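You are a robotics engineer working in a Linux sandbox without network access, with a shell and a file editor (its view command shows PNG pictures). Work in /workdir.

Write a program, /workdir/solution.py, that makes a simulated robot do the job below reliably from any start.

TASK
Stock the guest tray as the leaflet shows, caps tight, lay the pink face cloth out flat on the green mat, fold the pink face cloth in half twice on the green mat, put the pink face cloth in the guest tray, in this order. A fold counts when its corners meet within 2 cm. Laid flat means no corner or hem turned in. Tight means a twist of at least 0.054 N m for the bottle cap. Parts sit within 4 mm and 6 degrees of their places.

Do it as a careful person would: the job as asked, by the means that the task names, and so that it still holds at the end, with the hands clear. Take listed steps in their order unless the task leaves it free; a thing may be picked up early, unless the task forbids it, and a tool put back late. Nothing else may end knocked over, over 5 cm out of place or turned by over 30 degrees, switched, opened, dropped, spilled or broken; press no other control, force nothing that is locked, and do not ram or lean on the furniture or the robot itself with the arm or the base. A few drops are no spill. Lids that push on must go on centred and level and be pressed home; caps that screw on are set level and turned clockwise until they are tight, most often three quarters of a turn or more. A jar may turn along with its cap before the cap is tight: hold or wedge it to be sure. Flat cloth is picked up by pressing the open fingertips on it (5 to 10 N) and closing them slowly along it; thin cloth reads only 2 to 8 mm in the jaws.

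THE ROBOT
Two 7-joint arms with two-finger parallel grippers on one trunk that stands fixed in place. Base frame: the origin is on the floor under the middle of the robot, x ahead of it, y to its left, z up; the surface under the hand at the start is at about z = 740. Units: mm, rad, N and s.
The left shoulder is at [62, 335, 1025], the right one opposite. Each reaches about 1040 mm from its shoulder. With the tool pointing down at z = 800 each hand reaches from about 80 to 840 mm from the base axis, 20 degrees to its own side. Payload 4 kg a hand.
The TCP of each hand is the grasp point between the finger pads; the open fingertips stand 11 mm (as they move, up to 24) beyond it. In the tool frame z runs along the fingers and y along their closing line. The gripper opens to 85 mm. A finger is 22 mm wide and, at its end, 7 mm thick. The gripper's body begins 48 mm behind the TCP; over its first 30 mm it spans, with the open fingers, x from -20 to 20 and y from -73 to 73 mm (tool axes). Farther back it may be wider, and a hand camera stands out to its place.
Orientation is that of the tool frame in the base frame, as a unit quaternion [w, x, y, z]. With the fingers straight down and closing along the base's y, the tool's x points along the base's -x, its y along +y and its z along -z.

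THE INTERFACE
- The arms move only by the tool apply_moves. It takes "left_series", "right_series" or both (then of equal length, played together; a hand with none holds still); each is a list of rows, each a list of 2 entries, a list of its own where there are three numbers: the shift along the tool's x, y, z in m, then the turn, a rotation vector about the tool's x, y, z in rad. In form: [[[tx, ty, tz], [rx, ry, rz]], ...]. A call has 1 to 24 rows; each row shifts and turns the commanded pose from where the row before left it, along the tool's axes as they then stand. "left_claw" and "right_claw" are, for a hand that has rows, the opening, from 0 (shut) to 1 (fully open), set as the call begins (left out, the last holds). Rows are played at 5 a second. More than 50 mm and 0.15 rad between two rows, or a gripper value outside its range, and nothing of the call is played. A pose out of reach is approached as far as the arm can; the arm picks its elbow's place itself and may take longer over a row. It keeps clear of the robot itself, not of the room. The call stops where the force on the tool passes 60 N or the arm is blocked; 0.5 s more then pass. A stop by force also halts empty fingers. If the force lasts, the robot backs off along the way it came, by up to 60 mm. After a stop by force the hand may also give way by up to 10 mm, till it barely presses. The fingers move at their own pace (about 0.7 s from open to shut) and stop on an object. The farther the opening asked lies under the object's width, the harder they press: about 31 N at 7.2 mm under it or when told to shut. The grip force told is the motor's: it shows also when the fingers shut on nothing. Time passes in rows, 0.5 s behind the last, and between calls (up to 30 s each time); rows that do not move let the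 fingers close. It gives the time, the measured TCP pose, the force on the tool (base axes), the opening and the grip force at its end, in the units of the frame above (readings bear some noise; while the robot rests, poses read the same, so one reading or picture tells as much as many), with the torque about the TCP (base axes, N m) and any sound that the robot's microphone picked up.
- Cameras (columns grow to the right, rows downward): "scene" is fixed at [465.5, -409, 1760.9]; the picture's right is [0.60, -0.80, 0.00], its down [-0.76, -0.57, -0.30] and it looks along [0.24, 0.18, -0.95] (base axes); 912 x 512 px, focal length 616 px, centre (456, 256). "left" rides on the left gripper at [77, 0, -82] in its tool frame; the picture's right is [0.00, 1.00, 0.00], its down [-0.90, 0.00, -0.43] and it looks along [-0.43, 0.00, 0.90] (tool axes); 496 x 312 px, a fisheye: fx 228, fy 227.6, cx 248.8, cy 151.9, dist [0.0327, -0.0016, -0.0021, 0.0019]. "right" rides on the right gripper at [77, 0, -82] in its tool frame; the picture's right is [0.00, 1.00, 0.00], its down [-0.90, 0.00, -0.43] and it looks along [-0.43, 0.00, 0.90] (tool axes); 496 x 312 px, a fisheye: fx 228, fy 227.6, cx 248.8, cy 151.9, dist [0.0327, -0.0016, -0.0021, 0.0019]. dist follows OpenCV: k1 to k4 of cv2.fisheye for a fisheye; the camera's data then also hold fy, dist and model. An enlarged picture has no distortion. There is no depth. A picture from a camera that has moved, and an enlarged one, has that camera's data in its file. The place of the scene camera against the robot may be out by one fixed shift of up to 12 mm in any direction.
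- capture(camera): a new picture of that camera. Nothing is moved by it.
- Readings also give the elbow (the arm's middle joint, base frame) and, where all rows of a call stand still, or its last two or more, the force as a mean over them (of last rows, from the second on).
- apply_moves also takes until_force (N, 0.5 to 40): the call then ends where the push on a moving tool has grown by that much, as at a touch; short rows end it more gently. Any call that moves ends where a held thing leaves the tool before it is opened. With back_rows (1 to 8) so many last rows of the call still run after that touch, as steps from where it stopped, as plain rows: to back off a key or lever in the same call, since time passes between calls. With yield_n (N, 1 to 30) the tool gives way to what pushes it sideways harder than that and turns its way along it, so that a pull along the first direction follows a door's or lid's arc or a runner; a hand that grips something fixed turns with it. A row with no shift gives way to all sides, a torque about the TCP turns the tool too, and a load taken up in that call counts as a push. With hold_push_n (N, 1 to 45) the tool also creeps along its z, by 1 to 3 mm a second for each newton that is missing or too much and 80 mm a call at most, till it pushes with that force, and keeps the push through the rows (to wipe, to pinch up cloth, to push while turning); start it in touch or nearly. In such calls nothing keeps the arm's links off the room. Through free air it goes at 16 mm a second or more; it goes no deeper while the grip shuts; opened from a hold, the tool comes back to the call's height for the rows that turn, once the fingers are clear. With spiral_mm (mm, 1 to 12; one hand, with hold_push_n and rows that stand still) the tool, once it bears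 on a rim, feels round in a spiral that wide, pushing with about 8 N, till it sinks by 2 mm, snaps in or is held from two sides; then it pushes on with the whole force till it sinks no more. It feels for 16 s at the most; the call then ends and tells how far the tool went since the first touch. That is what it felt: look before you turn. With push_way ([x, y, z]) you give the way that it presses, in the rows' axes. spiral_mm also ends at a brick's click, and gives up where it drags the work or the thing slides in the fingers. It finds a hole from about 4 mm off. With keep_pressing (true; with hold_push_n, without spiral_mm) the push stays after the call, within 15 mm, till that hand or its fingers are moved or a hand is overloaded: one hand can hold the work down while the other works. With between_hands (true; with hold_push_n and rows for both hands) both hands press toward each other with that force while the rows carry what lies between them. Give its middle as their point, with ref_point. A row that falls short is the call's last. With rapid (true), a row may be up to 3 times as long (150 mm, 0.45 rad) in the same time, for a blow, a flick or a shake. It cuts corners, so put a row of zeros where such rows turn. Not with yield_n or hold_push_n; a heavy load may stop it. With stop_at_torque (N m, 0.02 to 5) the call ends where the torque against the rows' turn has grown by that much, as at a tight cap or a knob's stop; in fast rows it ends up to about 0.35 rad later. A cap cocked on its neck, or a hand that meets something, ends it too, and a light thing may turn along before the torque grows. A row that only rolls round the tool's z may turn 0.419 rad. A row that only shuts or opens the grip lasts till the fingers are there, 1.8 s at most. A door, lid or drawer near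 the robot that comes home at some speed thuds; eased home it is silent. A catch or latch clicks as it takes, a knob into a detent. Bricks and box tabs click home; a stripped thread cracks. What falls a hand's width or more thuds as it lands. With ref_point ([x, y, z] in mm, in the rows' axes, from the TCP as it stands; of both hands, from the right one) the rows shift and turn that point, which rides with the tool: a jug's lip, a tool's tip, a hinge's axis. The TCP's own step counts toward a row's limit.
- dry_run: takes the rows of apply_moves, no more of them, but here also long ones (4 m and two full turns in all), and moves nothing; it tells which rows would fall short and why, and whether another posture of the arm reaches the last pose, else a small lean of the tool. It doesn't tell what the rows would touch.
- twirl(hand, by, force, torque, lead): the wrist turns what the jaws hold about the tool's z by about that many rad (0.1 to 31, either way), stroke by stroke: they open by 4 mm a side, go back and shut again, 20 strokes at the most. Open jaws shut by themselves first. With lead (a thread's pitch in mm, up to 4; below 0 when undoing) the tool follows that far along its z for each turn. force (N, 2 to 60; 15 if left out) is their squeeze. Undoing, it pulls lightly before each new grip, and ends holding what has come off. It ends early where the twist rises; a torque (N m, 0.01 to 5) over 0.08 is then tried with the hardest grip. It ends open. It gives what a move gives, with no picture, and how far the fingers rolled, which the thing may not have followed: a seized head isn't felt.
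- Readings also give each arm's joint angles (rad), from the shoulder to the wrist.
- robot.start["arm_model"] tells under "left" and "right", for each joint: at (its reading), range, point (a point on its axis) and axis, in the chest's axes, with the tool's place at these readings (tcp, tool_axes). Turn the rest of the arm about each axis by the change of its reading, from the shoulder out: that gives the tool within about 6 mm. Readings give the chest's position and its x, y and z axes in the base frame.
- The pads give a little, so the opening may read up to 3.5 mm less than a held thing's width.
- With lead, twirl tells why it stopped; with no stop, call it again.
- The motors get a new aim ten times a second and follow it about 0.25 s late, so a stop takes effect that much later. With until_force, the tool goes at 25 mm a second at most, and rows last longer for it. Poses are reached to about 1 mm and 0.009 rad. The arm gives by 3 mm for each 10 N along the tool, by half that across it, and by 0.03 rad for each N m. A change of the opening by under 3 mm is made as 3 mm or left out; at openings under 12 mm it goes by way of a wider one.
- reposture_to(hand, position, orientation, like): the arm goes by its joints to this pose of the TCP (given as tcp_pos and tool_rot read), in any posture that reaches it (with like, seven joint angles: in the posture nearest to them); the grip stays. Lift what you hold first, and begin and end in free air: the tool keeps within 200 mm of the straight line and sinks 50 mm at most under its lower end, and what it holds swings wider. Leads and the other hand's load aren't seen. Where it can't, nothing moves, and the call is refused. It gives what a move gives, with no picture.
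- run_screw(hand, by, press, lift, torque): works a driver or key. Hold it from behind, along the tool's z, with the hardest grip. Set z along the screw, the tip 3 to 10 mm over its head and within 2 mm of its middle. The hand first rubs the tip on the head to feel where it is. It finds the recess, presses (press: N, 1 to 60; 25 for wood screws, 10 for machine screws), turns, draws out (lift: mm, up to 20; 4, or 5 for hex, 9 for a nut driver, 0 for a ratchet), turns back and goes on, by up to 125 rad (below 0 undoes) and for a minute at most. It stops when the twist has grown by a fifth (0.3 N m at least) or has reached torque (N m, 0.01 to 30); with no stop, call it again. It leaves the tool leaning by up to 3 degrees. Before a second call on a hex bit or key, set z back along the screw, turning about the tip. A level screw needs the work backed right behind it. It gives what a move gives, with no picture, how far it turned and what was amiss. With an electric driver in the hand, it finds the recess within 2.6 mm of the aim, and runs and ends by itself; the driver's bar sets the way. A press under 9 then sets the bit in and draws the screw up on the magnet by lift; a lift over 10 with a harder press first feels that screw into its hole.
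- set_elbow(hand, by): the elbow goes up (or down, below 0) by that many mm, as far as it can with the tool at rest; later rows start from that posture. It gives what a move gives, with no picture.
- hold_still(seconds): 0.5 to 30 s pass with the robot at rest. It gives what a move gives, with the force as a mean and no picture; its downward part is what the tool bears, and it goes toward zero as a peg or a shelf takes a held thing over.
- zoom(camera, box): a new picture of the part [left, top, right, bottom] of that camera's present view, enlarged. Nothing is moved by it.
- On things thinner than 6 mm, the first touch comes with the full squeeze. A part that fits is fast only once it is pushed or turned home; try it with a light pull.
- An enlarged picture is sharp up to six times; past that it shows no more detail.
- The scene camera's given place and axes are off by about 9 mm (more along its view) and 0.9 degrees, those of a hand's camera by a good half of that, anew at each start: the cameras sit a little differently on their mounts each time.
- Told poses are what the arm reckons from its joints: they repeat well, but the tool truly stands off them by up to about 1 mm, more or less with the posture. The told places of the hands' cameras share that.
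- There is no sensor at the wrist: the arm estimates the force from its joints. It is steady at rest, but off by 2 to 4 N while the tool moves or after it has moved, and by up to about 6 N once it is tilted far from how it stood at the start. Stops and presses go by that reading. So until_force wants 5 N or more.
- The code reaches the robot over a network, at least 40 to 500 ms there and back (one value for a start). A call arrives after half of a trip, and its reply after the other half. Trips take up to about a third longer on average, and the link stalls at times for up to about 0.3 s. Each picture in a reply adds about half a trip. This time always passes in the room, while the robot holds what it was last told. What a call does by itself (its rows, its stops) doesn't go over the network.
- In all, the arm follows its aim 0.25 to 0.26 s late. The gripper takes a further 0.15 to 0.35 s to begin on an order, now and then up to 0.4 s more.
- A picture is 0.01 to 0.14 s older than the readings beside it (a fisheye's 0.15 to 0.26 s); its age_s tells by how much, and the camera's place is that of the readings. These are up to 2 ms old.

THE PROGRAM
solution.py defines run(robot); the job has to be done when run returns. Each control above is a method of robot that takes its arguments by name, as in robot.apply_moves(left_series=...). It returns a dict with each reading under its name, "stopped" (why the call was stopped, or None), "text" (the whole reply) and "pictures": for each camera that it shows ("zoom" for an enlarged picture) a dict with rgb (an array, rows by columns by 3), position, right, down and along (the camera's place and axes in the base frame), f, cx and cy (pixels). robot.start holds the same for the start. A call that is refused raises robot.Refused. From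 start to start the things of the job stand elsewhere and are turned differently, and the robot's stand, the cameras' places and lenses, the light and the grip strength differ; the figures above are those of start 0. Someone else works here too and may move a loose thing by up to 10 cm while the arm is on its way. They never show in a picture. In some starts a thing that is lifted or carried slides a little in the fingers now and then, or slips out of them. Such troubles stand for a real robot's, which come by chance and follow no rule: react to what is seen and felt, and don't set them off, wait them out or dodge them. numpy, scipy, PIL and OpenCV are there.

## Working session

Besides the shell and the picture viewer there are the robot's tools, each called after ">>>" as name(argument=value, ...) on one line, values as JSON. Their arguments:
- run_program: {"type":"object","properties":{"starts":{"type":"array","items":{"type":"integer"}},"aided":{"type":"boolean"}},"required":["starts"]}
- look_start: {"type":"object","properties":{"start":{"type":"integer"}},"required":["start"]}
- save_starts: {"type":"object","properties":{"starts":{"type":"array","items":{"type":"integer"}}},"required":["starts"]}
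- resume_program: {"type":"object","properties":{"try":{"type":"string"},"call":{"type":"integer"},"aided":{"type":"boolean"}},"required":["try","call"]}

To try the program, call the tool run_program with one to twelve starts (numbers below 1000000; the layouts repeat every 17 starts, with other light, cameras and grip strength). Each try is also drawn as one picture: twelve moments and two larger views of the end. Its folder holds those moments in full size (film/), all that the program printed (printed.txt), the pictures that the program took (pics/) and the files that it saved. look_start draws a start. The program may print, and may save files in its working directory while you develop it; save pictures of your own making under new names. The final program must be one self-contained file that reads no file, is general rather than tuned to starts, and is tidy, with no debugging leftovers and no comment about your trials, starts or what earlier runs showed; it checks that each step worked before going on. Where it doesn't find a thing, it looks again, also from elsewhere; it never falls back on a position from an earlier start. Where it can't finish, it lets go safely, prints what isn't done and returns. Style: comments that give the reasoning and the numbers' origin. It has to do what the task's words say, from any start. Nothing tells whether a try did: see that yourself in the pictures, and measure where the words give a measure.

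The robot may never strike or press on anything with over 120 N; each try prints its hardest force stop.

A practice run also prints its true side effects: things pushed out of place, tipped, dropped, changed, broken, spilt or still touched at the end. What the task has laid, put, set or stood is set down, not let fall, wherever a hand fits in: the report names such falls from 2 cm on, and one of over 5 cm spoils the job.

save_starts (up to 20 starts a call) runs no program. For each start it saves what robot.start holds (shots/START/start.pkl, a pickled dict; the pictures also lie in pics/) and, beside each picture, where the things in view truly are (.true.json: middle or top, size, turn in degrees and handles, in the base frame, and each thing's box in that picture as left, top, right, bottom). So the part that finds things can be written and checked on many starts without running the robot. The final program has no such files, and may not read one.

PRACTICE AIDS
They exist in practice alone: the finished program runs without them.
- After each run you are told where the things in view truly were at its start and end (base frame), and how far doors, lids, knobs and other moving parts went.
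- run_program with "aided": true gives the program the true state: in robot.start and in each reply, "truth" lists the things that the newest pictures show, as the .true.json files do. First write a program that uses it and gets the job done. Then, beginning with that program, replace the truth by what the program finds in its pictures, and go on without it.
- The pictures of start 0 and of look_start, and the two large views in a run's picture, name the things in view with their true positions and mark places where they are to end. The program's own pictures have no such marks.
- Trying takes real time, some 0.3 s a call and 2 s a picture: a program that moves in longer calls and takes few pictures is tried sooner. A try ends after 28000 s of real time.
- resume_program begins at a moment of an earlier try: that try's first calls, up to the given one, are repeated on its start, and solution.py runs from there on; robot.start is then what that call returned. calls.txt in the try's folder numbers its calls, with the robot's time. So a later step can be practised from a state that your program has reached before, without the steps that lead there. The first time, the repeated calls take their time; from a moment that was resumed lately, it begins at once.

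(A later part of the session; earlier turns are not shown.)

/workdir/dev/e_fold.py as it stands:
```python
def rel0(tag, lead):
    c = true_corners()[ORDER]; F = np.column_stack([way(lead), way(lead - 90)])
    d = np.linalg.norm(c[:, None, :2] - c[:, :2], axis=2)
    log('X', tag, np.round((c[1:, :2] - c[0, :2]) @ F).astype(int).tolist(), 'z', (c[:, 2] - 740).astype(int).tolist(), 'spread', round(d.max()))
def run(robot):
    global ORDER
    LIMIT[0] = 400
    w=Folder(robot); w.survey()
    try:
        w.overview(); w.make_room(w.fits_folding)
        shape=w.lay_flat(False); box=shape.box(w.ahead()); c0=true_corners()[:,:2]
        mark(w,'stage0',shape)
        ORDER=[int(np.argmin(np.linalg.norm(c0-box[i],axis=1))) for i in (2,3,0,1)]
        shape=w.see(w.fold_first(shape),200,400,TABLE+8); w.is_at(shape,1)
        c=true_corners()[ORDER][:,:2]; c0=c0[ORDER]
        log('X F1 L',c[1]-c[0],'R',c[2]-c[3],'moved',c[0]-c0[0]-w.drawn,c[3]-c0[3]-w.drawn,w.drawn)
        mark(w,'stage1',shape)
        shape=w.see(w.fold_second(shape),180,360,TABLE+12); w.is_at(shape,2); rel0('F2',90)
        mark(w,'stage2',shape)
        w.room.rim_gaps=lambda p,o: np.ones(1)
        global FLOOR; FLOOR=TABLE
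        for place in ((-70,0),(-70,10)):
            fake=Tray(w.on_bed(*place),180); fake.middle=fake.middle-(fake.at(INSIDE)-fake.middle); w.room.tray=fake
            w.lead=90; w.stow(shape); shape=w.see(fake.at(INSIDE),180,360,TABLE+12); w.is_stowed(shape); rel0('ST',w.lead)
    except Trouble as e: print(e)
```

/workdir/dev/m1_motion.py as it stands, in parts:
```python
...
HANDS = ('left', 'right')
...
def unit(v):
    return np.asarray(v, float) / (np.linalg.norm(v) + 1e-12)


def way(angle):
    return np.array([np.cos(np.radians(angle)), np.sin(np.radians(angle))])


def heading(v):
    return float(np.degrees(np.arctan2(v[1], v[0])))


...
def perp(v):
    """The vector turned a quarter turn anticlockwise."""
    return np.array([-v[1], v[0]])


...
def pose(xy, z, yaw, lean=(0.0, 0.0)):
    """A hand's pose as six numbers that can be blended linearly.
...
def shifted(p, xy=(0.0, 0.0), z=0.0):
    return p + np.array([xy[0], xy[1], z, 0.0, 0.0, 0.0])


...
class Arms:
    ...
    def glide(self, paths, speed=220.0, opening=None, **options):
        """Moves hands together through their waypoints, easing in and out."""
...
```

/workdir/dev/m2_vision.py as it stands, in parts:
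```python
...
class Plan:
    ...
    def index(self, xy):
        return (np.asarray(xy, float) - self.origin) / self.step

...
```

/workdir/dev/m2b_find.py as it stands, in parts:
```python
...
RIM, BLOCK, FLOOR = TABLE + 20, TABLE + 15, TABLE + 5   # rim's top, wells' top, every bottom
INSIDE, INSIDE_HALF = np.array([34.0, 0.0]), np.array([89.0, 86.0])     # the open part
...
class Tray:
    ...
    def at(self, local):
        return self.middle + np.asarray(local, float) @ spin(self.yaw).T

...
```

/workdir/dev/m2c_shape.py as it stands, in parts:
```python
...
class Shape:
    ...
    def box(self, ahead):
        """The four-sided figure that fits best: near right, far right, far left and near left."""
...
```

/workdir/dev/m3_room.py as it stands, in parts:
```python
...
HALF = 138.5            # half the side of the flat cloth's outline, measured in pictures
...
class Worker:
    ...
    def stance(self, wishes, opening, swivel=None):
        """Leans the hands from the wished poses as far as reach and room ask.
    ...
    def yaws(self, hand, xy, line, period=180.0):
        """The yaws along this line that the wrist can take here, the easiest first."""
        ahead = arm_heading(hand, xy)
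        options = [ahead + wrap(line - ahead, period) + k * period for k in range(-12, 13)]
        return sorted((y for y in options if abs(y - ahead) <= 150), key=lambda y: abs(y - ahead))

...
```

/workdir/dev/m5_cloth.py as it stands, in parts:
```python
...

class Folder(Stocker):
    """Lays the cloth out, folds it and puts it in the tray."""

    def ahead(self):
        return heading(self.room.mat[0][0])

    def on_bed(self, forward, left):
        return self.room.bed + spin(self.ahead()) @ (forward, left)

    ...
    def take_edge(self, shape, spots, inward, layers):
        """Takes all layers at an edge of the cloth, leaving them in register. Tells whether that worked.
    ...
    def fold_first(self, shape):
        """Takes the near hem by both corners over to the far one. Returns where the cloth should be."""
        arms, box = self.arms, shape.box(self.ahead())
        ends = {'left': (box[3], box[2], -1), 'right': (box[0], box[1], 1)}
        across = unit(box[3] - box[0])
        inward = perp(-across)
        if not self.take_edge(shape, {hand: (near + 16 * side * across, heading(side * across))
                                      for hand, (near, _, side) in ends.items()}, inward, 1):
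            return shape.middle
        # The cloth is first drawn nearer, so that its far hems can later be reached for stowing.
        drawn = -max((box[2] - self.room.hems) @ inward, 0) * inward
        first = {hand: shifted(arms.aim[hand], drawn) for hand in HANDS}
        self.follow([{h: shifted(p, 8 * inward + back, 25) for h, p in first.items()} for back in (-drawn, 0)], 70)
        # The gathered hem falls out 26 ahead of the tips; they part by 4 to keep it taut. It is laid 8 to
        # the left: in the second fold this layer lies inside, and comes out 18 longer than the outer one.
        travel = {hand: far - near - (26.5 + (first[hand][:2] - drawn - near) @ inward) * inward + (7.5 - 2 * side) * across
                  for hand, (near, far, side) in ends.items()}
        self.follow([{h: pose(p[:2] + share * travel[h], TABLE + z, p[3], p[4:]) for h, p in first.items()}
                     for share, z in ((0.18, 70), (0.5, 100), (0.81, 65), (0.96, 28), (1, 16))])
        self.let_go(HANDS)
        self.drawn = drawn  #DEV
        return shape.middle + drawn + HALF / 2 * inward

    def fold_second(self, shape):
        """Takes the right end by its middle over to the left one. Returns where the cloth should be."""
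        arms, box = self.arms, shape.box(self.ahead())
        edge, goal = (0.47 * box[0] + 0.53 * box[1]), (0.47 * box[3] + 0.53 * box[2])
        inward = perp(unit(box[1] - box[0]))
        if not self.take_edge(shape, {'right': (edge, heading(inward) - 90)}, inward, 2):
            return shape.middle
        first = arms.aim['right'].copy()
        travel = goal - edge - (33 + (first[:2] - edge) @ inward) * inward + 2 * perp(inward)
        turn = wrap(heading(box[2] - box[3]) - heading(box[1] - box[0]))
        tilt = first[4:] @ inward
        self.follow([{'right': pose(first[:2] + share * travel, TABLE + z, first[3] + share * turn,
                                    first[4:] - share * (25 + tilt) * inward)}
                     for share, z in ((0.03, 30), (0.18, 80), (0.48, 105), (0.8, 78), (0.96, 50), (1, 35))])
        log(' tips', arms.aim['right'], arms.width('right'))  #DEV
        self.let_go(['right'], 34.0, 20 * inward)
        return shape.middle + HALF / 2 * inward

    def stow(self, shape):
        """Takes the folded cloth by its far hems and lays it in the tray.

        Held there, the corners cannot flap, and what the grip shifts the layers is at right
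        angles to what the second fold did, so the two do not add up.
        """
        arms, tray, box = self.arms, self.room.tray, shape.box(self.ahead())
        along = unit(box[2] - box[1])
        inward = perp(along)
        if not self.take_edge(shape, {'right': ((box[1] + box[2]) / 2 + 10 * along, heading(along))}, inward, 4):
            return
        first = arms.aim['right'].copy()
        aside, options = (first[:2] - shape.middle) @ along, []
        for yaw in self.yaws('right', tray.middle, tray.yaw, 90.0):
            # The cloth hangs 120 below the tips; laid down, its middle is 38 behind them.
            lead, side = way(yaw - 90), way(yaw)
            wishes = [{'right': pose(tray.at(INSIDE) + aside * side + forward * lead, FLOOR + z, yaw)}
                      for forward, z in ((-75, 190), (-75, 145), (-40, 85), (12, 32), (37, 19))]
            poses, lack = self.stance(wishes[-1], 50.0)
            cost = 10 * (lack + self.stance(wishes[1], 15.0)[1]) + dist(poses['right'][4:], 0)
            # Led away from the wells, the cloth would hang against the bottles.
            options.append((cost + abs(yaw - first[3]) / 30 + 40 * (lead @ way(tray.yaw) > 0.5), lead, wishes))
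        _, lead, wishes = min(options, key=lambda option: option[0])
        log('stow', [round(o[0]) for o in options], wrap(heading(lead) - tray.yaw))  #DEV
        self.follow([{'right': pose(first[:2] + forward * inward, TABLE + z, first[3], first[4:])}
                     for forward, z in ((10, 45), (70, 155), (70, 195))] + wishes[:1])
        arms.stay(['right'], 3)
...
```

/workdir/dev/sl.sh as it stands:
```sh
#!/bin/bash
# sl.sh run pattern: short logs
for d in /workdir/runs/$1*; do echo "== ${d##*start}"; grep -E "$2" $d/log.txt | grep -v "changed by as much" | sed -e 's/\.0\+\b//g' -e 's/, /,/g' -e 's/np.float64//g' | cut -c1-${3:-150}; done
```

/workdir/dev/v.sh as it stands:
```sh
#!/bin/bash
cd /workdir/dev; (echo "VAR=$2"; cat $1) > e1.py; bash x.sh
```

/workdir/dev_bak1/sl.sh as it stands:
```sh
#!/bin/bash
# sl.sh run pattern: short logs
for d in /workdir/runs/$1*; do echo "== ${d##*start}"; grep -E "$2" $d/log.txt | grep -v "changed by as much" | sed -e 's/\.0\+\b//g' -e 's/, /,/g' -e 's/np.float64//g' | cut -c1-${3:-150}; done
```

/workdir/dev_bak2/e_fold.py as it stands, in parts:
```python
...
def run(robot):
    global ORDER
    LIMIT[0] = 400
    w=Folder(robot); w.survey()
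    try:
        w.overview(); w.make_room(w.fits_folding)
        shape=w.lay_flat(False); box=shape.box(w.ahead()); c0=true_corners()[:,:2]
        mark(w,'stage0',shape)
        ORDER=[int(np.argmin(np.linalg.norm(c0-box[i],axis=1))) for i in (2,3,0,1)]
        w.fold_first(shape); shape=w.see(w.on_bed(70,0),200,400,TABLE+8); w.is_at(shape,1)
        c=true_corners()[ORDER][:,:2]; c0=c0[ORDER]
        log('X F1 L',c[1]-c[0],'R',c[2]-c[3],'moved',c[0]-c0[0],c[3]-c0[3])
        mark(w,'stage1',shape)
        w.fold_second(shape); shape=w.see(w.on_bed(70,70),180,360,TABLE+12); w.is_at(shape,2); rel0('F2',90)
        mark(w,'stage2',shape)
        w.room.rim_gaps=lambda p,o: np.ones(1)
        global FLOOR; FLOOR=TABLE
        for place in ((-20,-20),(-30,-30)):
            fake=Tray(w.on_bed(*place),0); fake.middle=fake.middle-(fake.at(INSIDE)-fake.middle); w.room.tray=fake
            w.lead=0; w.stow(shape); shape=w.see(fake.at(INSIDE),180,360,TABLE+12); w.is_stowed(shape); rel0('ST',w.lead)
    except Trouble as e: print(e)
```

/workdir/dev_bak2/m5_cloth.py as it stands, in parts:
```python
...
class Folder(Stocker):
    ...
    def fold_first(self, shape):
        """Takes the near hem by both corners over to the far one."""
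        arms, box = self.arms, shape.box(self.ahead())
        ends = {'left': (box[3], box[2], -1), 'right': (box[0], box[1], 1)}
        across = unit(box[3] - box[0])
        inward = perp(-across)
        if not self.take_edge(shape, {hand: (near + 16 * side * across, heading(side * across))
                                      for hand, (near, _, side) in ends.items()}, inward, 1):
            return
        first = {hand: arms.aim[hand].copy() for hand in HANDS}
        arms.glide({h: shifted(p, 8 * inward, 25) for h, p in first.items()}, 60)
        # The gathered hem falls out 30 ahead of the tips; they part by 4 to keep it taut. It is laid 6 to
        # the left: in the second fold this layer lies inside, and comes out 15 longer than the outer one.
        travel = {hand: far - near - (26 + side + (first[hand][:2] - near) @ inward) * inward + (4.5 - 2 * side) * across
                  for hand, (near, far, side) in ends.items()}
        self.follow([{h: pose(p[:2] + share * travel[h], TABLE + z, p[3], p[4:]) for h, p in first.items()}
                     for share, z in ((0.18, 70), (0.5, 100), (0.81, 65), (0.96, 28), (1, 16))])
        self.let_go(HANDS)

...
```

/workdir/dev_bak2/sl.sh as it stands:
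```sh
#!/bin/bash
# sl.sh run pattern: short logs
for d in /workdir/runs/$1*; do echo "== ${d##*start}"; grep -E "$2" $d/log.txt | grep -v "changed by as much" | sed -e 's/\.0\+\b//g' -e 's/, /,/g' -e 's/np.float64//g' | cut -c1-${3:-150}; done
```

```bash
cd /workdir; ls runs | awk -F_ '{a[$1]=a[$1]" "substr($2,6)} END{for(k in a) print k, a[k]}' | sort | tail -28; ls runs/047_start245; cat dev/e_stow.py | head -40; bash dev/sl.sh 04[0-5] '^X' 110 | head -150
```

```text
020  0 11 22
021  0 11 22
022  22
023  22
024  100 101 102 103 104 105 106 107 109 111 112 113
025  100 102 103 104 113
026  0 10 11 13
027  0 10 11 13
028  0 1 10 11 13 2 3 5
029  4 6 7 8
030  6
031  12 6
032  104 210 216 219
033  216
034  216
035  216
036  216
037  216
038  216
039  227 228 229 230
040  231 232 233 234
041  219 235 236 237
042  219
043  237
044  238 239 240 241
045  219
046  241 242 243 244
047  245 246 247 248
calls.txt
film
film.png
k004.pkl
k005.pkl
k006.pkl
k007.pkl
k008.pkl
k009.pkl
k010.pkl
log.txt
mark_stage0_144.pkl
mark_stage1_187.pkl
mark_stage2_214.pkl
pics
printed.txt
solution.py
trace.txt
v001_counter.png
v002_counter.png
v003_mat.png
v004_cloth.png
v005_cloth.png
v006_cloth.png
v007_cloth.png
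v008_cloth.png
v009_cloth.png
v010_cloth.png
def snap(w, tag):
    v = w.eyes.capture('right'); _n[0] += 1
    im = cv2.resize(v.rgb[100:312, 110:390], None, fx=2, fy=2, interpolation=cv2.INTER_CUBIC)
    cv2.putText(im, tag, (3, 20), 0, .6, (255, 255, 255), 1); cv2.imwrite(f'v{_n[0]:03d}_snap.png', im[..., ::-1])
def st(w, tag, lead, c=None):
    c = (spy(w) if c is None else c)[ORDER]; F = np.column_stack([way(lead), way(lead - 90)])
    d = np.linalg.norm(c[:, None, :2] - c[:, :2], axis=2)
    log('X', tag, np.round((c[1:, :2] - c[0, :2]) @ F).astype(int).tolist(), 'z', (c[:, 2] - 740).astype(int).tolist(), 'spread', round(d.max()), 'w', w.arms.width('right'), 'tip', np.round((c[0, :2] - w.arms.aim['right'][:2]) @ F).astype(int).tolist())
def corner(w, shape, W):
    arms, box = w.arms, shape.box(w.ahead())
    out = unit(unit(box[2] - box[3]) + unit(box[2] - box[1]))
    spot = box[2] - (W / 2 - 5) * out
    poses, lack = w.stance({'right': pose(spot, TABLE, heading(out), 8 * out)}, W, swivel=4.0)
    log('X corner', lack, poses['right'][3:])
    w.travel('right', shifted(poses['right'], z=45), W)
    w.press_on(poses); snap(w, 'press')
    for width in np.linspace(W, 20, 4)[1:]:
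        arms.stay(['right'], 2, opening=width, hold_push_n=7)
    snap(w, '20')
    arms.stay(['right'], 2, opening=0, hold_push_n=7); snap(w, 'shut'); st(w, 'shut', 90)
    first = arms.aim['right'].copy()
    goal = w.on_bed(-60, -60)
    go = lambda xy, z: {'right': pose(xy, TABLE + z, first[3], first[4:])}
    w.follow([go(first[:2] - f * out, z) for f, z in ((10, 45), (80, 180), (80, 230))] + [go(goal - 110 * out, 225)])
    arms.stay(['right'], 3); snap(w, 'hang')
    w.follow([go(goal + f * out, z) for f, z in ((-110, 180), (-50, 100), (25, 35), (55, 19))], 100); snap(w, 'laid'); st(w, 'laid', 90)
    w.let_go(['right'], 50.0, 5 * out)
    shape = w.see(goal, 180.0, 360.0, TABLE + 12); st(w, 'free', 90, true_corners()); w.is_neat(shape, 2, w.ahead())
def side(w, shape, W, at, thick=16.0, gap=4, press=7):
    arms, box = w.arms, shape.box(w.ahead())
    along = unit(box[2] - box[3]); inward = -perp(along)
    spot = (box[2] + box[3]) / 2 + at * along
    tilt = np.degrees(np.arcsin(thick / W))
    poses, lack = w.stance({'right': pose(spot + inward * (W / 2 - gap), TABLE + thick / 2, heading(along), 12 * along + tilt * inward)}, W, swivel=6.0)
    log('X side', lack, poses['right'][3:])
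    w.travel('right', shifted(poses['right'], z=45), W)
    w.press_on(poses); snap(w, 'press')
    for i, width in enumerate(np.arange(W - 8, 13, -8)):
        arms.play({'right': [shifted(arms.aim['right'], 4 * inward)] * 2}, width, hold_push_n=press)
        if i == 2: snap(w, 'mid')
== 231
X F1 L [-2,6] R [1,7] moved [-2,3] [-7,-1]
X F2 [[7,-1],[5,-3],[-5,-3]] z [4,9,19,27] spread 12
X ST [[12,-5],[2,-1],[-11,-1]] z [3,8,18,24] spread 23
== 232
X F1 L [-4,7] R [1,10] moved [-8,2] [-7,-2]
X F2 [[7,-4],[3,-3],[-2,0]] z [3,11,20,25] spread 10
== 233
X F1 L [-8,11] R [4,9] moved [-3,1] [-11,-2]
X F2 [[10,-7],[3,-3],[-3,-7]] z [4,9,15,25] spread 13
X ST [[15,-8],[0,1],[-8,-4]] z [3,8,14,24] spread 23
== 234
X F1 L [-5,9] R [6,8] moved [-5,2] [-12,-4]
X F2 [[9,-5],[8,-5],[-4,-6]] z [5,9,15,25] spread 13
X ST [[14,-7],[5,-4],[-8,-7]] z [4,7,15,23] spread 22
== 219
X F1 L [-8,8] R [2,10] moved [-4,2] [1,-1]
X F2 [[8,-7],[8,-1],[-2,-1]] z [4,10,18,28] spread 12
X ST [[11,-9],[3,-2],[-10,-1]] z [3,8,16,24] spread 22
== 235
X F1 L [-7,6] R [-6,7] moved [2,0] [2,0]
X F2 [[5,-6],[7,0],[-8,5]] z [3,8,12,25] spread 17
X ST [[27,35],[31,44],[14,49]] z [3,7,8,26] spread 54
== 236
X F1 L [-16,7] R [-4,11] moved [-6,4] [2,0]
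X F2 [[8,-16],[4,-3],[-1,4]] z [4,10,14,24] spread 22
X ST [[23,-21],[17,-7],[11,2]] z [6,5,11,20] spread 31
== 237
X F1 L [-3,9] R [-2,8] moved [3,-1] [1,-1]
X F2 [[8,-3],[8,3],[-3,3]] z [3,8,14,27] spread 13
X ST [[10,-1],[2,10],[-13,10]] z [3,6,10,24] spread 25
== 219
X var ('corner',80)
X before [[8,-7],[8,-1],[-2,-1]] z [4,10,18,28] spread 12 w 85.10 tip [82,115]
X corner 0 [48.7,6.8,7.7]
X shut [[2,1],[2,4],[-2,-4]] z [3,9,18,21] spread 9 w 8.90 tip [7,6]
X laid [[3,1],[3,4],[-2,-4]] z [21,27,36,38] spread 9 w 8.90 tip [4,6]
X free [[0,2],[3,8],[-9,10]] z [3,8,18,26] spread 13 w 85.10 tip [50,93]
== 237
X var ('corner',80)
X before [[8,-3],[8,3],[-3,3]] z [3,8,14,27] spread 13 w 85.10 tip [81,130]
X corner 0.02 [43.7,14.4,13.8]
X shut [[4,-1],[6,0],[-5,-8]] z [3,18,23,41] spread 14 w 6.90 tip [2,6]
X laid [[4,0],[6,1],[-6,-7]] z [18,33,38,56] spread 14 w 6.90 tip [3,6]
X free [[10,-9],[6,4],[-6,3]] z [4,8,14,25] spread 20 w 85.10 tip [45,98]
== 238
X F1 L [-3,4] R [-5,2] moved [5,0] [3,0]
X F2 [[4,-2],[15,-2],[-3,7]] z [3,9,15,27] spread 20
X ST [[-3,6],[8,9],[-3,13]] z [3,4,12,18] spread 13
X ST [[13,-13],[17,-4],[11,0]] z [3,4,14,21] spread 18
== 239
X F1 L [3,4] R [-1,2] moved [7,0] [4,1]
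X F2 [[4,2],[9,10],[-7,12]] z [3,9,14,24] spread 16
X ST [[12,-5],[17,2],[6,2]] z [3,8,14,21] spread 17
X ST [[10,-1],[6,17],[-2,13]] z [3,9,6,16] spread 18
== 240
X F1 L [6,-1] R [1,-1] moved [-1,1] [3,1]
X F2 [[-1,8],[6,14],[-7,11]] z [3,9,16,22] spread 15
X ST [[0,8],[6,15],[-8,15]] z [3,7,11,21] spread 17
== 241
== 219
X var ('lay',((-105,175),(-60,140),(-10,100),(50,45),(75,17)))
X before [[8,-7],[8,-1],[-2,-1]] z [4,10,18,28] spread 12 w 85.10 tip [82,115]
X shut [[2,2],[2,4],[-3,-4]] z [3,9,18,21] spread 9 w 8.90 tip [7,6]
X free [[1,2],[0,9],[-12,11]] z [3,8,16,21] spread 16 w 50.50 tip [7,4]
X mid [1.8,-6.6]
```

```bash
cd /workdir; for r in 031_start6 032_start216 033_start216 034_start216 035_start216 036_start216 037_start216 038_start216 039_start227; do echo "=== $r"; grep -E "^X|^C " runs/$r/log.txt | sed -e 's/\.0\+\b//g' -e 's/, /,/g' | cut -c1-130 | tail -7; grep -A3 "def stow" runs/$r/solution.py | cut -c1-160 | head -4; done
```

```text
=== 031_start6
    def stow(self, shape):
        """Takes the folded cloth by its last fold and lays it in the tray, that fold leading."""
        arms, tray, box = self.arms, self.room.tray, shape.box(self.ahead())
        edge, inward = (box[0] + box[1]) / 2, perp(unit(box[1] - box[0]))
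=== 032_start216
C 605 [699,-349,743] [[32,-150,0],[150,46,1],[79,62,2]] spread 228.78
C 634.20 [606,-90,743] [[115,-52,0],[-92,122,0],[-28,-104,3]] spread 270.42
C 679.60 [485,34,743] [[267,-280,0],[272,-7,1],[-4,-278,3]] spread 386.90
C 712.90 [746,-248,743] [[4,277,1],[0,3,10],[3,277,11]] spread 277.03
C 735.60 [750,22,744] [[0,-1,5],[1,1,11],[1,-9,21]] spread 10
C 790.40 [543,-322,748] [[-3,11,5],[-8,14,10],[8,9,20]] spread 16.76
    def stow(self, shape):
        """Takes the folded cloth by its last fold and lays it in the tray, that fold leading."""
        arms, tray, box = self.arms, self.room.tray, shape.box(self.ahead())
        edge, inward = (box[0] + box[1]) / 2, perp(unit(box[1] - box[0]))
=== 033_start216
X before [[-1,0],[1,1],[-9,1]] z [4,9,15,25] spread 10 w 85.30 tip [417,273]
X stow 0.01 [2.5,15.3,-18] [42,1,22,5] 90
X pinch [[-4,8],[-3,8],[-24,11]] z [3,10,32,42] spread 27 w 12.20 tip [20,20]
X hang [[-8,3],[-8,-1],[-29,9]] z [190,191,219,222] spread 30 w 10.10 tip [21,27]
X laid [[14,0],[14,-3],[0,7]] z [7,18,46,48] spread 17 w 9.70 tip [-3,29]
C 791.60 [525,-303,748] [[19,-24,0],[4,2,5],[16,-5,20]] spread 30.61
X free [[31,-3],[30,2],[17,8]] z [8,8,13,28] spread 31 w 85.30 tip [11,91]
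    def stow(self, shape):
        """Takes the folded cloth by its last fold and lays it in the tray, that fold leading."""
        arms, tray, box = self.arms, self.room.tray, shape.box(self.ahead())
        edge, inward = (box[0] + box[1]) / 2, perp(unit(box[1] - box[0]))
=== 034_start216
X var ('fold',0.5,55,3,14,((-190,190,-12),(-190,115,-12),(-120,65,-12),(-60,42,-12),(10,28,-12),(42,15,-12)))
X before [[-1,0],[1,1],[-9,1]] z [4,9,15,25] spread 10 w 85.30 tip [433,247]
X stow 0 [-1,10.3,14.6] [244,5,20,1] 270
C 790.50 [536,-307,749] [[12,-1,5],[4,-1,10],[18,-9,23]] spread 20.12
X free [[-7,9],[-3,3],[-17,10]] z [9,14,19,32] spread 20 w 85.30 tip [32,95]
    def stow(self, shape):
        """Takes the folded cloth by its last fold and lays it in the tray, that fold leading."""
        arms, tray, box = self.arms, self.room.tray, shape.box(self.ahead())
        edge, inward = (box[0] + box[1]) / 2, perp(unit(box[1] - box[0]))
=== 035_start216
X var ('open',0.6,50,4,16,((-85,190,-12),(-85,145,-12),(-40,80,-12),(20,25,-12),(42,15,-12)),True)
X before [[-1,0],[1,1],[-9,1]] z [4,9,15,25] spread 10 w 85.30 tip [417,273]
X stow 0.01 [2.5,14.1,-18.1] [42,1,22,5] 90
C 793.60 [525,-302,748] [[5,1,5],[4,4,10],[15,-6,19]] spread 16.16
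X free [[-2,5],[1,6],[-13,9]] z [8,13,18,27] spread 16 w 85.30 tip [42,89]
    def stow(self, shape):
        """Takes the folded cloth by its last fold and lays it in the tray, that fold leading."""
        arms, tray, box = self.arms, self.room.tray, shape.box(self.ahead())
        edge, inward = (box[0] + box[1]) / 2, perp(unit(box[1] - box[0]))
=== 036_start216
X var ('open',0.76,50,4,16,((-85,190,-12),(-85,145,-12),(-40,80,-12),(20,25,-12),(48,15,-12)),True)
X before [[-1,0],[1,1],[-9,1]] z [4,9,15,25] spread 10 w 85.30 tip [417,273]
X stow 0.02 [2.6,18,-17.9] [42,1,23,5] 90
C 793.50 [533,-309,747] [[-4,12,15],[-6,15,23],[5,5,32]] spread 16.16
X free [[12,3],[16,3],[1,7]] z [7,22,30,39] spread 16 w 85.30 tip [32,91]
    def stow(self, shape):
        """Takes the folded cloth by its last fold and lays it in the tray, that fold leading."""
        arms, tray, box = self.arms, self.room.tray, shape.box(self.ahead())
        edge, inward = (box[0] + box[1]) / 2, perp(unit(box[1] - box[0]))
=== 037_start216
X var ('open',0.6,50,4,16,((-85,190,0),(-85,145,0),(-40,80,8),(20,35,18),(44,25,20)),True)
X before [[-1,0],[1,1],[-9,1]] z [4,9,15,25] spread 10 w 85.30 tip [417,273]
X stow 0.01 [2.5,14.1,-18.1] [42,1,4,5] 90
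C 793.80 [518,-288,762] [[0,0,7],[7,-5,7],[19,-17,9]] spread 25.50
X free [[0,0],[-8,3],[-25,6]] z [22,29,29,31] spread 25 w 85.30 tip [58,91]
    def stow(self, shape):
        """Takes the folded cloth by its last fold and lays it in the tray, that fold leading."""
        arms, tray, box = self.arms, self.room.tray, shape.box(self.ahead())
        edge, inward = (box[0] + box[1]) / 2, perp(unit(box[1] - box[0]))
=== 038_start216
X var ('open',0.6,50,4,16,((-95,190,0),(-95,145,0),(-55,80,4),(0,32,8),(30,22,8)),True)
X before [[-1,0],[1,1],[-9,1]] z [4,9,15,25] spread 10 w 85.30 tip [417,273]
X stow 0.01 [2.5,14.1,-18.1] [42,1,4,5] 90
C 793.90 [527,-305,748] [[1,2,5],[6,1,10],[16,-8,19]] spread 18.03
X free [[1,2],[-2,6],[-16,9]] z [8,13,18,27] spread 18 w 85.30 tip [39,89]
    def stow(self, shape):
        """Takes the folded cloth by its last fold and lays it in the tray, that fold leading."""
        arms, tray, box = self.arms, self.room.tray, shape.box(self.ahead())
        edge, inward = (box[0] + box[1]) / 2, perp(unit(box[1] - box[0]))
=== 039_start227
C 86.70 [654,-99,743] [[129,-17,0],[-106,124,1],[-30,-103,3]] spread 274.05
C 129.80 [524,42,743] [[278,-272,0],[5,-278,1],[277,-1,1]] spread 388.93
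C 165.30 [803,-231,743] [[-1,271,1],[-1,281,9],[6,2,13]] spread 281
X F1 L [0,10] R [6,2] moved [1,-1] [1,-1]
C 188.20 [802,41,745] [[-1,9,6],[-22,19,10],[-24,4,19]] spread 29.07
X F2 [[9,-1],[19,-22],[4,-24]] z [5,11,15,24] spread 29
C 212.70 [801,43,744] [[1,6,5],[-14,11,9],[-16,-7,22]] spread 21.40
    def stow(self, shape):
        """Takes the folded cloth by its open side, which keeps the corners together, and lays it in the tray."""
        arms, tray, box = self.arms, self.room.tray, shape.box(self.ahead())
        along = unit(box[2] - box[3])
```

```bash
cd /workdir; cp -r dev dev_bak3; python3 - <<'E'
import re
p='dev/m5_cloth.py'; s=open(p).read()
old=s[s.index("        # The cloth is first drawn nearer"):s.index("        # The gathered hem falls out")]
s=s.replace(old,"        first = {hand: arms.aim[hand].copy() for hand in HANDS}\n")
s=s.replace("(first[hand][:2] - drawn - near)","(first[hand][:2] - near)")
s=s.replace("for share, z in ((0.18, 70), (0.5, 100)","for share, z in ((0.03, 25), (0.18, 70), (0.5, 100)")
s=s.replace("        self.drawn = drawn  #DEV\n","").replace("return shape.middle + drawn + HALF","return shape.middle + HALF")
old=s[s.index("        along = unit(box[2] - box[1])\n        inward = perp(along)"):s.index("            poses, lack = self.stance(wishes[-1], 50.0)")]
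new='''        along = unit(box[0] - box[3])
        inward = perp(along)
        if not self.take_edge(shape, {'right': ((box[0] + box[3]) / 2 - ASIDE[0] * along, heading(along))}, inward, 4):
            return
        first = arms.aim['right'].copy()
        aside, options = (first[:2] - shape.middle) @ along, []
        for yaw in self.yaws('right', tray.middle, tray.yaw, 90.0):
            # The cloth hangs 120 below the tips; laid down, its middle is 38 behind them.
            lead, side = way(yaw - 90), way(yaw)
            wishes = [{'right': pose(tray.at(INSIDE) + aside * side + forward * lead, FLOOR + z, yaw)}
                      for forward, z in ((-75, 190), (-75, 145), (-40, 85), (12, 32), (37, 19))]
'''
s=s.replace(old,new)
s=s.replace("class Folder(Stocker):","ASIDE = [0]\nclass Folder(Stocker):")
open(p,'w').write(s)
E
grep -n "fits_folding" -A22 dev/m4_stock.py | head -60; diff <(sed -n '/def fold_first/,/def fold_second/p' dev_bak2/m5_cloth.py) <(sed -n '/def fold_first/,/def fold_second/p' dev/m5_cloth.py); diff <(sed -n '/def fold_second/,/def stow/p' dev_bak2/m5_cloth.py) <(sed -n '/def fold_second/,/def stow/p' dev/m5_cloth.py); diff dev_bak2/m4_stock.py dev/m4_stock.py
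```

```text
93:    def fits_folding(self, tray, spare=0.0):
94-        """The tray must keep off the flat cloth, and its bottles off the hands that fold it."""
95-        bed = self.room.bed
96-        frame = spin(heading(self.room.mat[0][0]))
97-        nearest = (self.room.hems - bed) @ frame[:, 0] - 2 * HALF
98-
99-        def off_cloth(points):
100-            off = (points - bed) @ frame
101-            return np.linalg.norm(off - np.clip(off, (nearest, -HALF), HALF), axis=1).min()
102-
103-        corners = tray.corners()
104-        rim = np.vstack(np.linspace(corners, np.roll(corners, 1, 0), 14))
105-        return (off_cloth(rim) > 22 + spare
106-                and off_cloth(np.array([tray.well(kind) for kind in BOTTLES])) > 85 + spare)
107-
108-    def make_room(self, fits):
109-        """Slides the tray as little as will make it fit."""
110-        for _ in range(3):
111-            if fits(self.room.tray):
112-                return
113-            goal = self.nearest_stand(lambda tray: fits(tray, 8.0))
114-            if goal is None:
115-                break
2c2
<         """Takes the near hem by both corners over to the far one."""
---
>         """Takes the near hem by both corners over to the far one. Returns where the cloth should be."""
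9c9
<             return
---
>             return shape.middle
11,14c11,13
<         arms.glide({h: shifted(p, 8 * inward, 25) for h, p in first.items()}, 60)
<         # The gathered hem falls out 30 ahead of the tips; they part by 4 to keep it taut. It is laid 6 to
<         # the left: in the second fold this layer lies inside, and comes out 15 longer than the outer one.
<         travel = {hand: far - near - (26 + side + (first[hand][:2] - near) @ inward) * inward + (4.5 - 2 * side) * across
---
>         # The gathered hem falls out 26 ahead of the tips; they part by 4 to keep it taut. It is laid 8 to
>         # the left: in the second fold this layer lies inside, and comes out 18 longer than the outer one.
>         travel = {hand: far - near - (26.5 + (first[hand][:2] - near) @ inward) * inward + (7.5 - 2 * side) * across
17c16
<                      for share, z in ((0.18, 70), (0.5, 100), (0.81, 65), (0.96, 28), (1, 16))])
---
>                      for share, z in ((0.03, 25), (0.18, 70), (0.5, 100), (0.81, 65), (0.96, 28), (1, 16))])
18a18
>         return shape.middle + HALF / 2 * inward
2c2
<         """Takes the right end by its middle over to the left one."""
---
>         """Takes the right end by its middle over to the left one. Returns where the cloth should be."""
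7c7
<             return
---
>             return shape.middle
9c9
<         travel = goal - edge - (30 + (first[:2] - edge) @ inward) * inward + 3 * perp(inward)
---
>         travel = goal - edge - (33 + (first[:2] - edge) @ inward) * inward + 2 * perp(inward)
16a17
>         return shape.middle + HALF / 2 * inward
96a97
>         nearest = (self.room.hems - bed) @ frame[:, 0] - 2 * HALF
100c101
<             return np.linalg.norm(off - np.clip(off, (-HALF - 55, -HALF), HALF), axis=1).min()
---
>             return np.linalg.norm(off - np.clip(off, (nearest, -HALF), HALF), axis=1).min()
```

```bash
cd /workdir; cp dev_bak2/m4_stock.py dev/m4_stock.py; python3 - <<'E'
p='dev/m5_cloth.py'; s=open(p).read()
s=s.replace("        first = {hand: arms.aim[hand].copy() for hand in HANDS}\n","        first = {hand: arms.aim[hand].copy() for hand in HANDS}\n        arms.glide({h: shifted(p, 8 * inward, 25) for h, p in first.items()}, 60)\n")
s=s.replace("((0.03, 25), (0.18, 70), (0.5, 100)","((0.18, 70), (0.5, 100)")
open(p,'w').write(s)
p='dev/e_fold.py'; s=open(p).read()
s=s.replace("'moved',c[0]-c0[0]-w.drawn,c[3]-c0[3]-w.drawn,w.drawn)","'moved',c[0]-c0[0],c[3]-c0[3])")
s=s.replace("for place in ((-70,0),(-70,10)):","for place,ASIDE[0] in (((0,0),0),((40,10),20),((20,-20),0)):")
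s=s.replace("Tray(w.on_bed(*place),180)","Tray(w.on_bed(*place),0)").replace("rel0('ST',w.lead)","rel0('ST',w.lead+180)")
open(p,'w').write(s)
E
bash dev/v.sh e_fold.py 0
```

```text
built
```

>>> run_program(starts=[249,250,251,252], aided=true)

```text
start 249: the program ran to its end; ended at 307 s after 165 calls; force stops 0; side effects: none; picture: runs/048_start249/film.png
truly, at the start (base frame, mm): guest tray middle [555.0, -536.0, 750.0], turned 124.0 degrees; little shampoo bottle middle [470.0, -494.0, 780.0], turned 124.0 degrees; little lotion bottle middle [526.0, -575.0, 780.0], turned 124.0 degrees; round soap middle [545.0, -449.0, 757.0], turned 124.0 degrees; bottle cap middle [539.0, -513.0, 753.0], turned 124.0 degrees; bottle cap middle [607.0, -524.0, 753.0], turned 124.0 degrees; pink face cloth middle [838.0, -513.0, 762.0], its own corners [[884.0, -456.0, 745.0], [790.0, -488.0, 743.0], [785.0, -643.0, 743.0], [941.0, -484.0, 744.0]], 33% lying open; green mat top [690.0, -215.0, 740.0], turned -90.0 degrees; guest tray inside top [536.0, -509.0, 745.0], turned 124.0 degrees; yellow t-shirt middle [674.0, 54.0, 763.0], its own corners (two of the hem, then the upper outer ends) [[585.0, 35.0, 742.0], [655.0, -24.0, 755.0], [729.0, -33.0, 751.0], [639.0, 156.0, 741.0]], the middle of its top edge [781.0, 22.0, 754.0], 24% lying open; guest tray leaflet middle [943.0, -184.0, 873.0], turned -87.0 degrees
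truly, at the end (base frame, mm): guest tray middle [555.0, -536.0, 750.0], turned 124.0 degrees; little shampoo bottle middle [470.0, -494.0, 780.0], turned 124.0 degrees; little lotion bottle middle [526.0, -575.0, 780.0], turned 124.0 degrees; round soap middle [545.0, -449.0, 757.0], turned 124.0 degrees; bottle cap middle [539.0, -513.0, 753.0], turned 124.0 degrees; bottle cap middle [607.0, -524.0, 753.0], turned 124.0 degrees; pink face cloth middle [706.0, -233.0, 753.0], its own corners [[790.0, -185.0, 757.0], [786.0, -169.0, 749.0], [768.0, -172.0, 747.0], [765.0, -182.0, 743.0]], 28% lying open; green mat top [690.0, -215.0, 740.0], turned -90.0 degrees; guest tray inside top [536.0, -509.0, 745.0], turned 124.0 degrees; guest tray leaflet middle [943.0, -184.0, 873.0], turned -87.0 degrees; yellow t-shirt middle [674.0, 54.0, 763.0], its own corners (two of the hem, then the upper outer ends) [[585.0, 35.0, 742.0], [655.0, -24.0, 755.0], [729.0, -33.0, 751.0], [639.0, 156.0, 741.0]], the middle of its top edge [781.0, 22.0, 754.0], 24% lying open; folded blue t-shirt middle [661.0, 294.0, 770.0], turned -89.0 degrees; folded blue t-shirt middle [657.0, 287.0, 750.0], turned -91.0 degrees

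start 250: the program ran to its end; ended at 284 s after 163 calls; force stops 0; side effects: none; picture: runs/048_start250/film.png
truly, at the start (base frame, mm): guest tray middle [495.0, -411.0, 750.0], turned 33.0 degrees; little shampoo bottle middle [540.0, -328.0, 780.0], turned 33.0 degrees; little lotion bottle middle [456.0, -381.0, 780.0], turned 33.0 degrees; round soap middle [583.0, -404.0, 757.0], turned 33.0 degrees; bottle cap middle [518.0, -396.0, 753.0], turned 33.0 degrees; bottle cap middle [505.0, -464.0, 753.0], turned 33.0 degrees; pink face cloth middle [752.0, -358.0, 761.0], its own corners [[778.0, -286.0, 745.0], [699.0, -349.0, 743.0], [731.0, -499.0, 743.0], [849.0, -303.0, 744.0]], 34% lying open; green mat top [640.0, -115.0, 740.0], turned -90.0 degrees; guest tray inside top [523.0, -393.0, 745.0], turned 33.0 degrees; yellow t-shirt middle [624.0, 155.0, 763.0], its own corners (two of the hem, then the upper outer ends) [[535.0, 135.0, 742.0], [605.0, 76.0, 755.0], [679.0, 67.0, 751.0], [589.0, 256.0, 741.0]], the middle of its top edge [731.0, 122.0, 754.0], 24% lying open
truly, at the end (base frame, mm): guest tray middle [496.0, -431.0, 750.0], turned 32.0 degrees; little shampoo bottle middle [542.0, -348.0, 780.0], turned 32.0 degrees; little lotion bottle middle [458.0, -400.0, 780.0], turned 32.0 degrees; round soap middle [584.0, -425.0, 757.0], turned 32.0 degrees; bottle cap middle [520.0, -416.0, 753.0], turned 32.0 degrees; bottle cap middle [505.0, -484.0, 753.0], turned 32.0 degrees; pink face cloth middle [628.0, -129.0, 754.0], its own corners [[672.0, -50.0, 744.0], [702.0, -58.0, 743.0], [708.0, -72.0, 747.0], [658.0, -66.0, 743.0]], 27% lying open; green mat top [640.0, -115.0, 740.0], turned -90.0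 degrees; guest tray inside top [524.0, -413.0, 745.0], turned 32.0 degrees; yellow t-shirt middle [624.0, 155.0, 763.0], its own corners (two of the hem, then the upper outer ends) [[535.0, 135.0, 742.0], [605.0, 76.0, 755.0], [679.0, 67.0, 751.0], [589.0, 256.0, 741.0]], the middle of its top edge [731.0, 122.0, 754.0], 24% lying open; guest tray leaflet middle [898.0, -40.0, 873.0], turned -100.0 degrees; folded blue t-shirt middle [611.0, 394.0, 770.0], turned -89.0 degrees; folded blue t-shirt middle [607.0, 387.0, 750.0], turned -91.0 degrees

start 251: the program ran to its end; ended at 290 s after 164 calls; force stops 0; side effects: none; picture: runs/048_start251/film.png
truly, at the start (base frame, mm): guest tray middle [487.0, -390.0, 750.0], turned 56.0 degrees; little shampoo bottle middle [495.0, -295.0, 780.0], turned 56.0 degrees; little lotion bottle middle [440.0, -377.0, 780.0], turned 56.0 degrees; round soap middle [565.0, -348.0, 757.0], turned 56.0 degrees; bottle cap middle [502.0, -367.0, 753.0], turned 56.0 degrees; bottle cap middle [517.0, -434.0, 753.0], turned 56.0 degrees; pink face cloth middle [771.0, -438.0, 761.0], its own corners [[801.0, -369.0, 745.0], [718.0, -425.0, 743.0], [734.0, -575.0, 743.0], [873.0, -388.0, 744.0]], 34% lying open; green mat top [640.0, -115.0, 740.0], turned -90.0 degrees; guest tray inside top [506.0, -362.0, 745.0], turned 56.0 degrees; yellow t-shirt middle [624.0, 154.0, 763.0], its own corners (two of the hem, then the upper outer ends) [[535.0, 135.0, 742.0], [605.0, 76.0, 755.0], [679.0, 67.0, 751.0], [589.0, 256.0, 741.0]], the middle of its top edge [731.0, 122.0, 754.0], 24% lying open; guest tray leaflet middle [873.0, -18.0, 873.0], turned -93.0 degrees
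truly, at the end (base frame, mm): guest tray middle [486.0, -428.0, 750.0], turned 79.0 degrees; little shampoo bottle middle [457.0, -338.0, 780.0], turned 79.0 degrees; little lotion bottle middle [438.0, -435.0, 780.0], turned 79.0 degrees; round soap middle [542.0, -359.0, 757.0], turned 79.0 degrees; bottle cap middle [492.0, -400.0, 753.0], turned 79.0 degrees; bottle cap middle [532.0, -457.0, 753.0], turned 79.0 degrees; pink face cloth middle [628.0, -131.0, 755.0], its own corners [[674.0, -56.0, 750.0], [689.0, -61.0, 749.0], [701.0, -74.0, 760.0], [651.0, -87.0, 743.0]], 27% lying open; green mat top [640.0, -115.0, 740.0], turned -90.0 degrees; guest tray inside top [493.0, -395.0, 745.0], turned 79.0 degrees; guest tray leaflet middle [873.0, -18.0, 873.0], turned -93.0 degrees; folded blue t-shirt middle [611.0, 394.0, 770.0], turned -89.0 degrees; yellow t-shirt middle [624.0, 154.0, 763.0], its own corners (two of the hem, then the upper outer ends) [[535.0, 135.0, 742.0], [605.0, 76.0, 755.0], [679.0, 67.0, 751.0], [589.0, 256.0, 741.0]], the middle of its top edge [731.0, 122.0, 754.0], 24% lying open; folded blue t-shirt middle [607.0, 387.0, 750.0], turned -91.0 degrees

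start 252: the program ran to its end; ended at 270 s after 140 calls; force stops 0; side effects: none; picture: runs/048_start252/film.png
truly, at the start (base frame, mm): guest tray middle [450.0, -359.0, 750.0], turned 151.0 degrees; little shampoo bottle middle [355.0, -359.0, 780.0], turned 151.0 degrees; little lotion bottle middle [441.0, -407.0, 780.0], turned 151.0 degrees; round soap middle [402.0, -285.0, 757.0], turned 151.0 degrees; bottle cap middle [425.0, -345.0, 753.0], turned 151.0 degrees; bottle cap middle [491.0, -325.0, 753.0], turned 151.0 degrees; pink face cloth middle [819.0, -380.0, 762.0], its own corners [[859.0, -324.0, 743.0], [769.0, -363.0, 743.0], [776.0, -517.0, 743.0], [925.0, -342.0, 744.0]], 33% lying open; green mat top [640.0, -115.0, 740.0], turned -90.0 degrees; guest tray inside top [420.0, -343.0, 745.0], turned 151.0 degrees; yellow t-shirt middle [624.0, 154.0, 763.0], its own corners (two of the hem, then the upper outer ends) [[535.0, 135.0, 742.0], [605.0, 76.0, 755.0], [679.0, 67.0, 751.0], [589.0, 256.0, 741.0]], the middle of its top edge [731.0, 122.0, 754.0], 24% lying open
truly, at the end (base frame, mm): guest tray middle [441.0, -381.0, 750.0], turned 152.0 degrees; little shampoo bottle middle [346.0, -383.0, 780.0], turned 152.0 degrees; little lotion bottle middle [433.0, -429.0, 780.0], turned 152.0 degrees; round soap middle [391.0, -308.0, 757.0], turned 152.0 degrees; bottle cap middle [416.0, -368.0, 753.0], turned 152.0 degrees; bottle cap middle [482.0, -347.0, 753.0], turned 152.0 degrees; pink face cloth middle [647.0, -115.0, 755.0], its own corners [[695.0, -44.0, 745.0], [717.0, -51.0, 743.0], [728.0, -56.0, 756.0], [700.0, -64.0, 743.0]], 26% lying open; green mat top [640.0, -115.0, 740.0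], turned -90.0 degrees; guest tray inside top [411.0, -365.0, 745.0], turned 152.0 degrees; guest tray leaflet middle [931.0, -40.0, 873.0], turned -84.0 degrees; yellow t-shirt middle [624.0, 154.0, 763.0], its own corners (two of the hem, then the upper outer ends) [[535.0, 135.0, 742.0], [605.0, 76.0, 755.0], [679.0, 67.0, 751.0], [589.0, 256.0, 741.0]], the middle of its top edge [731.0, 122.0, 754.0], 24% lying open; folded blue t-shirt middle [611.0, 394.0, 770.0], turned -89.0 degrees; folded blue t-shirt middle [607.0, 387.0, 750.0], turned -91.0 degrees
```

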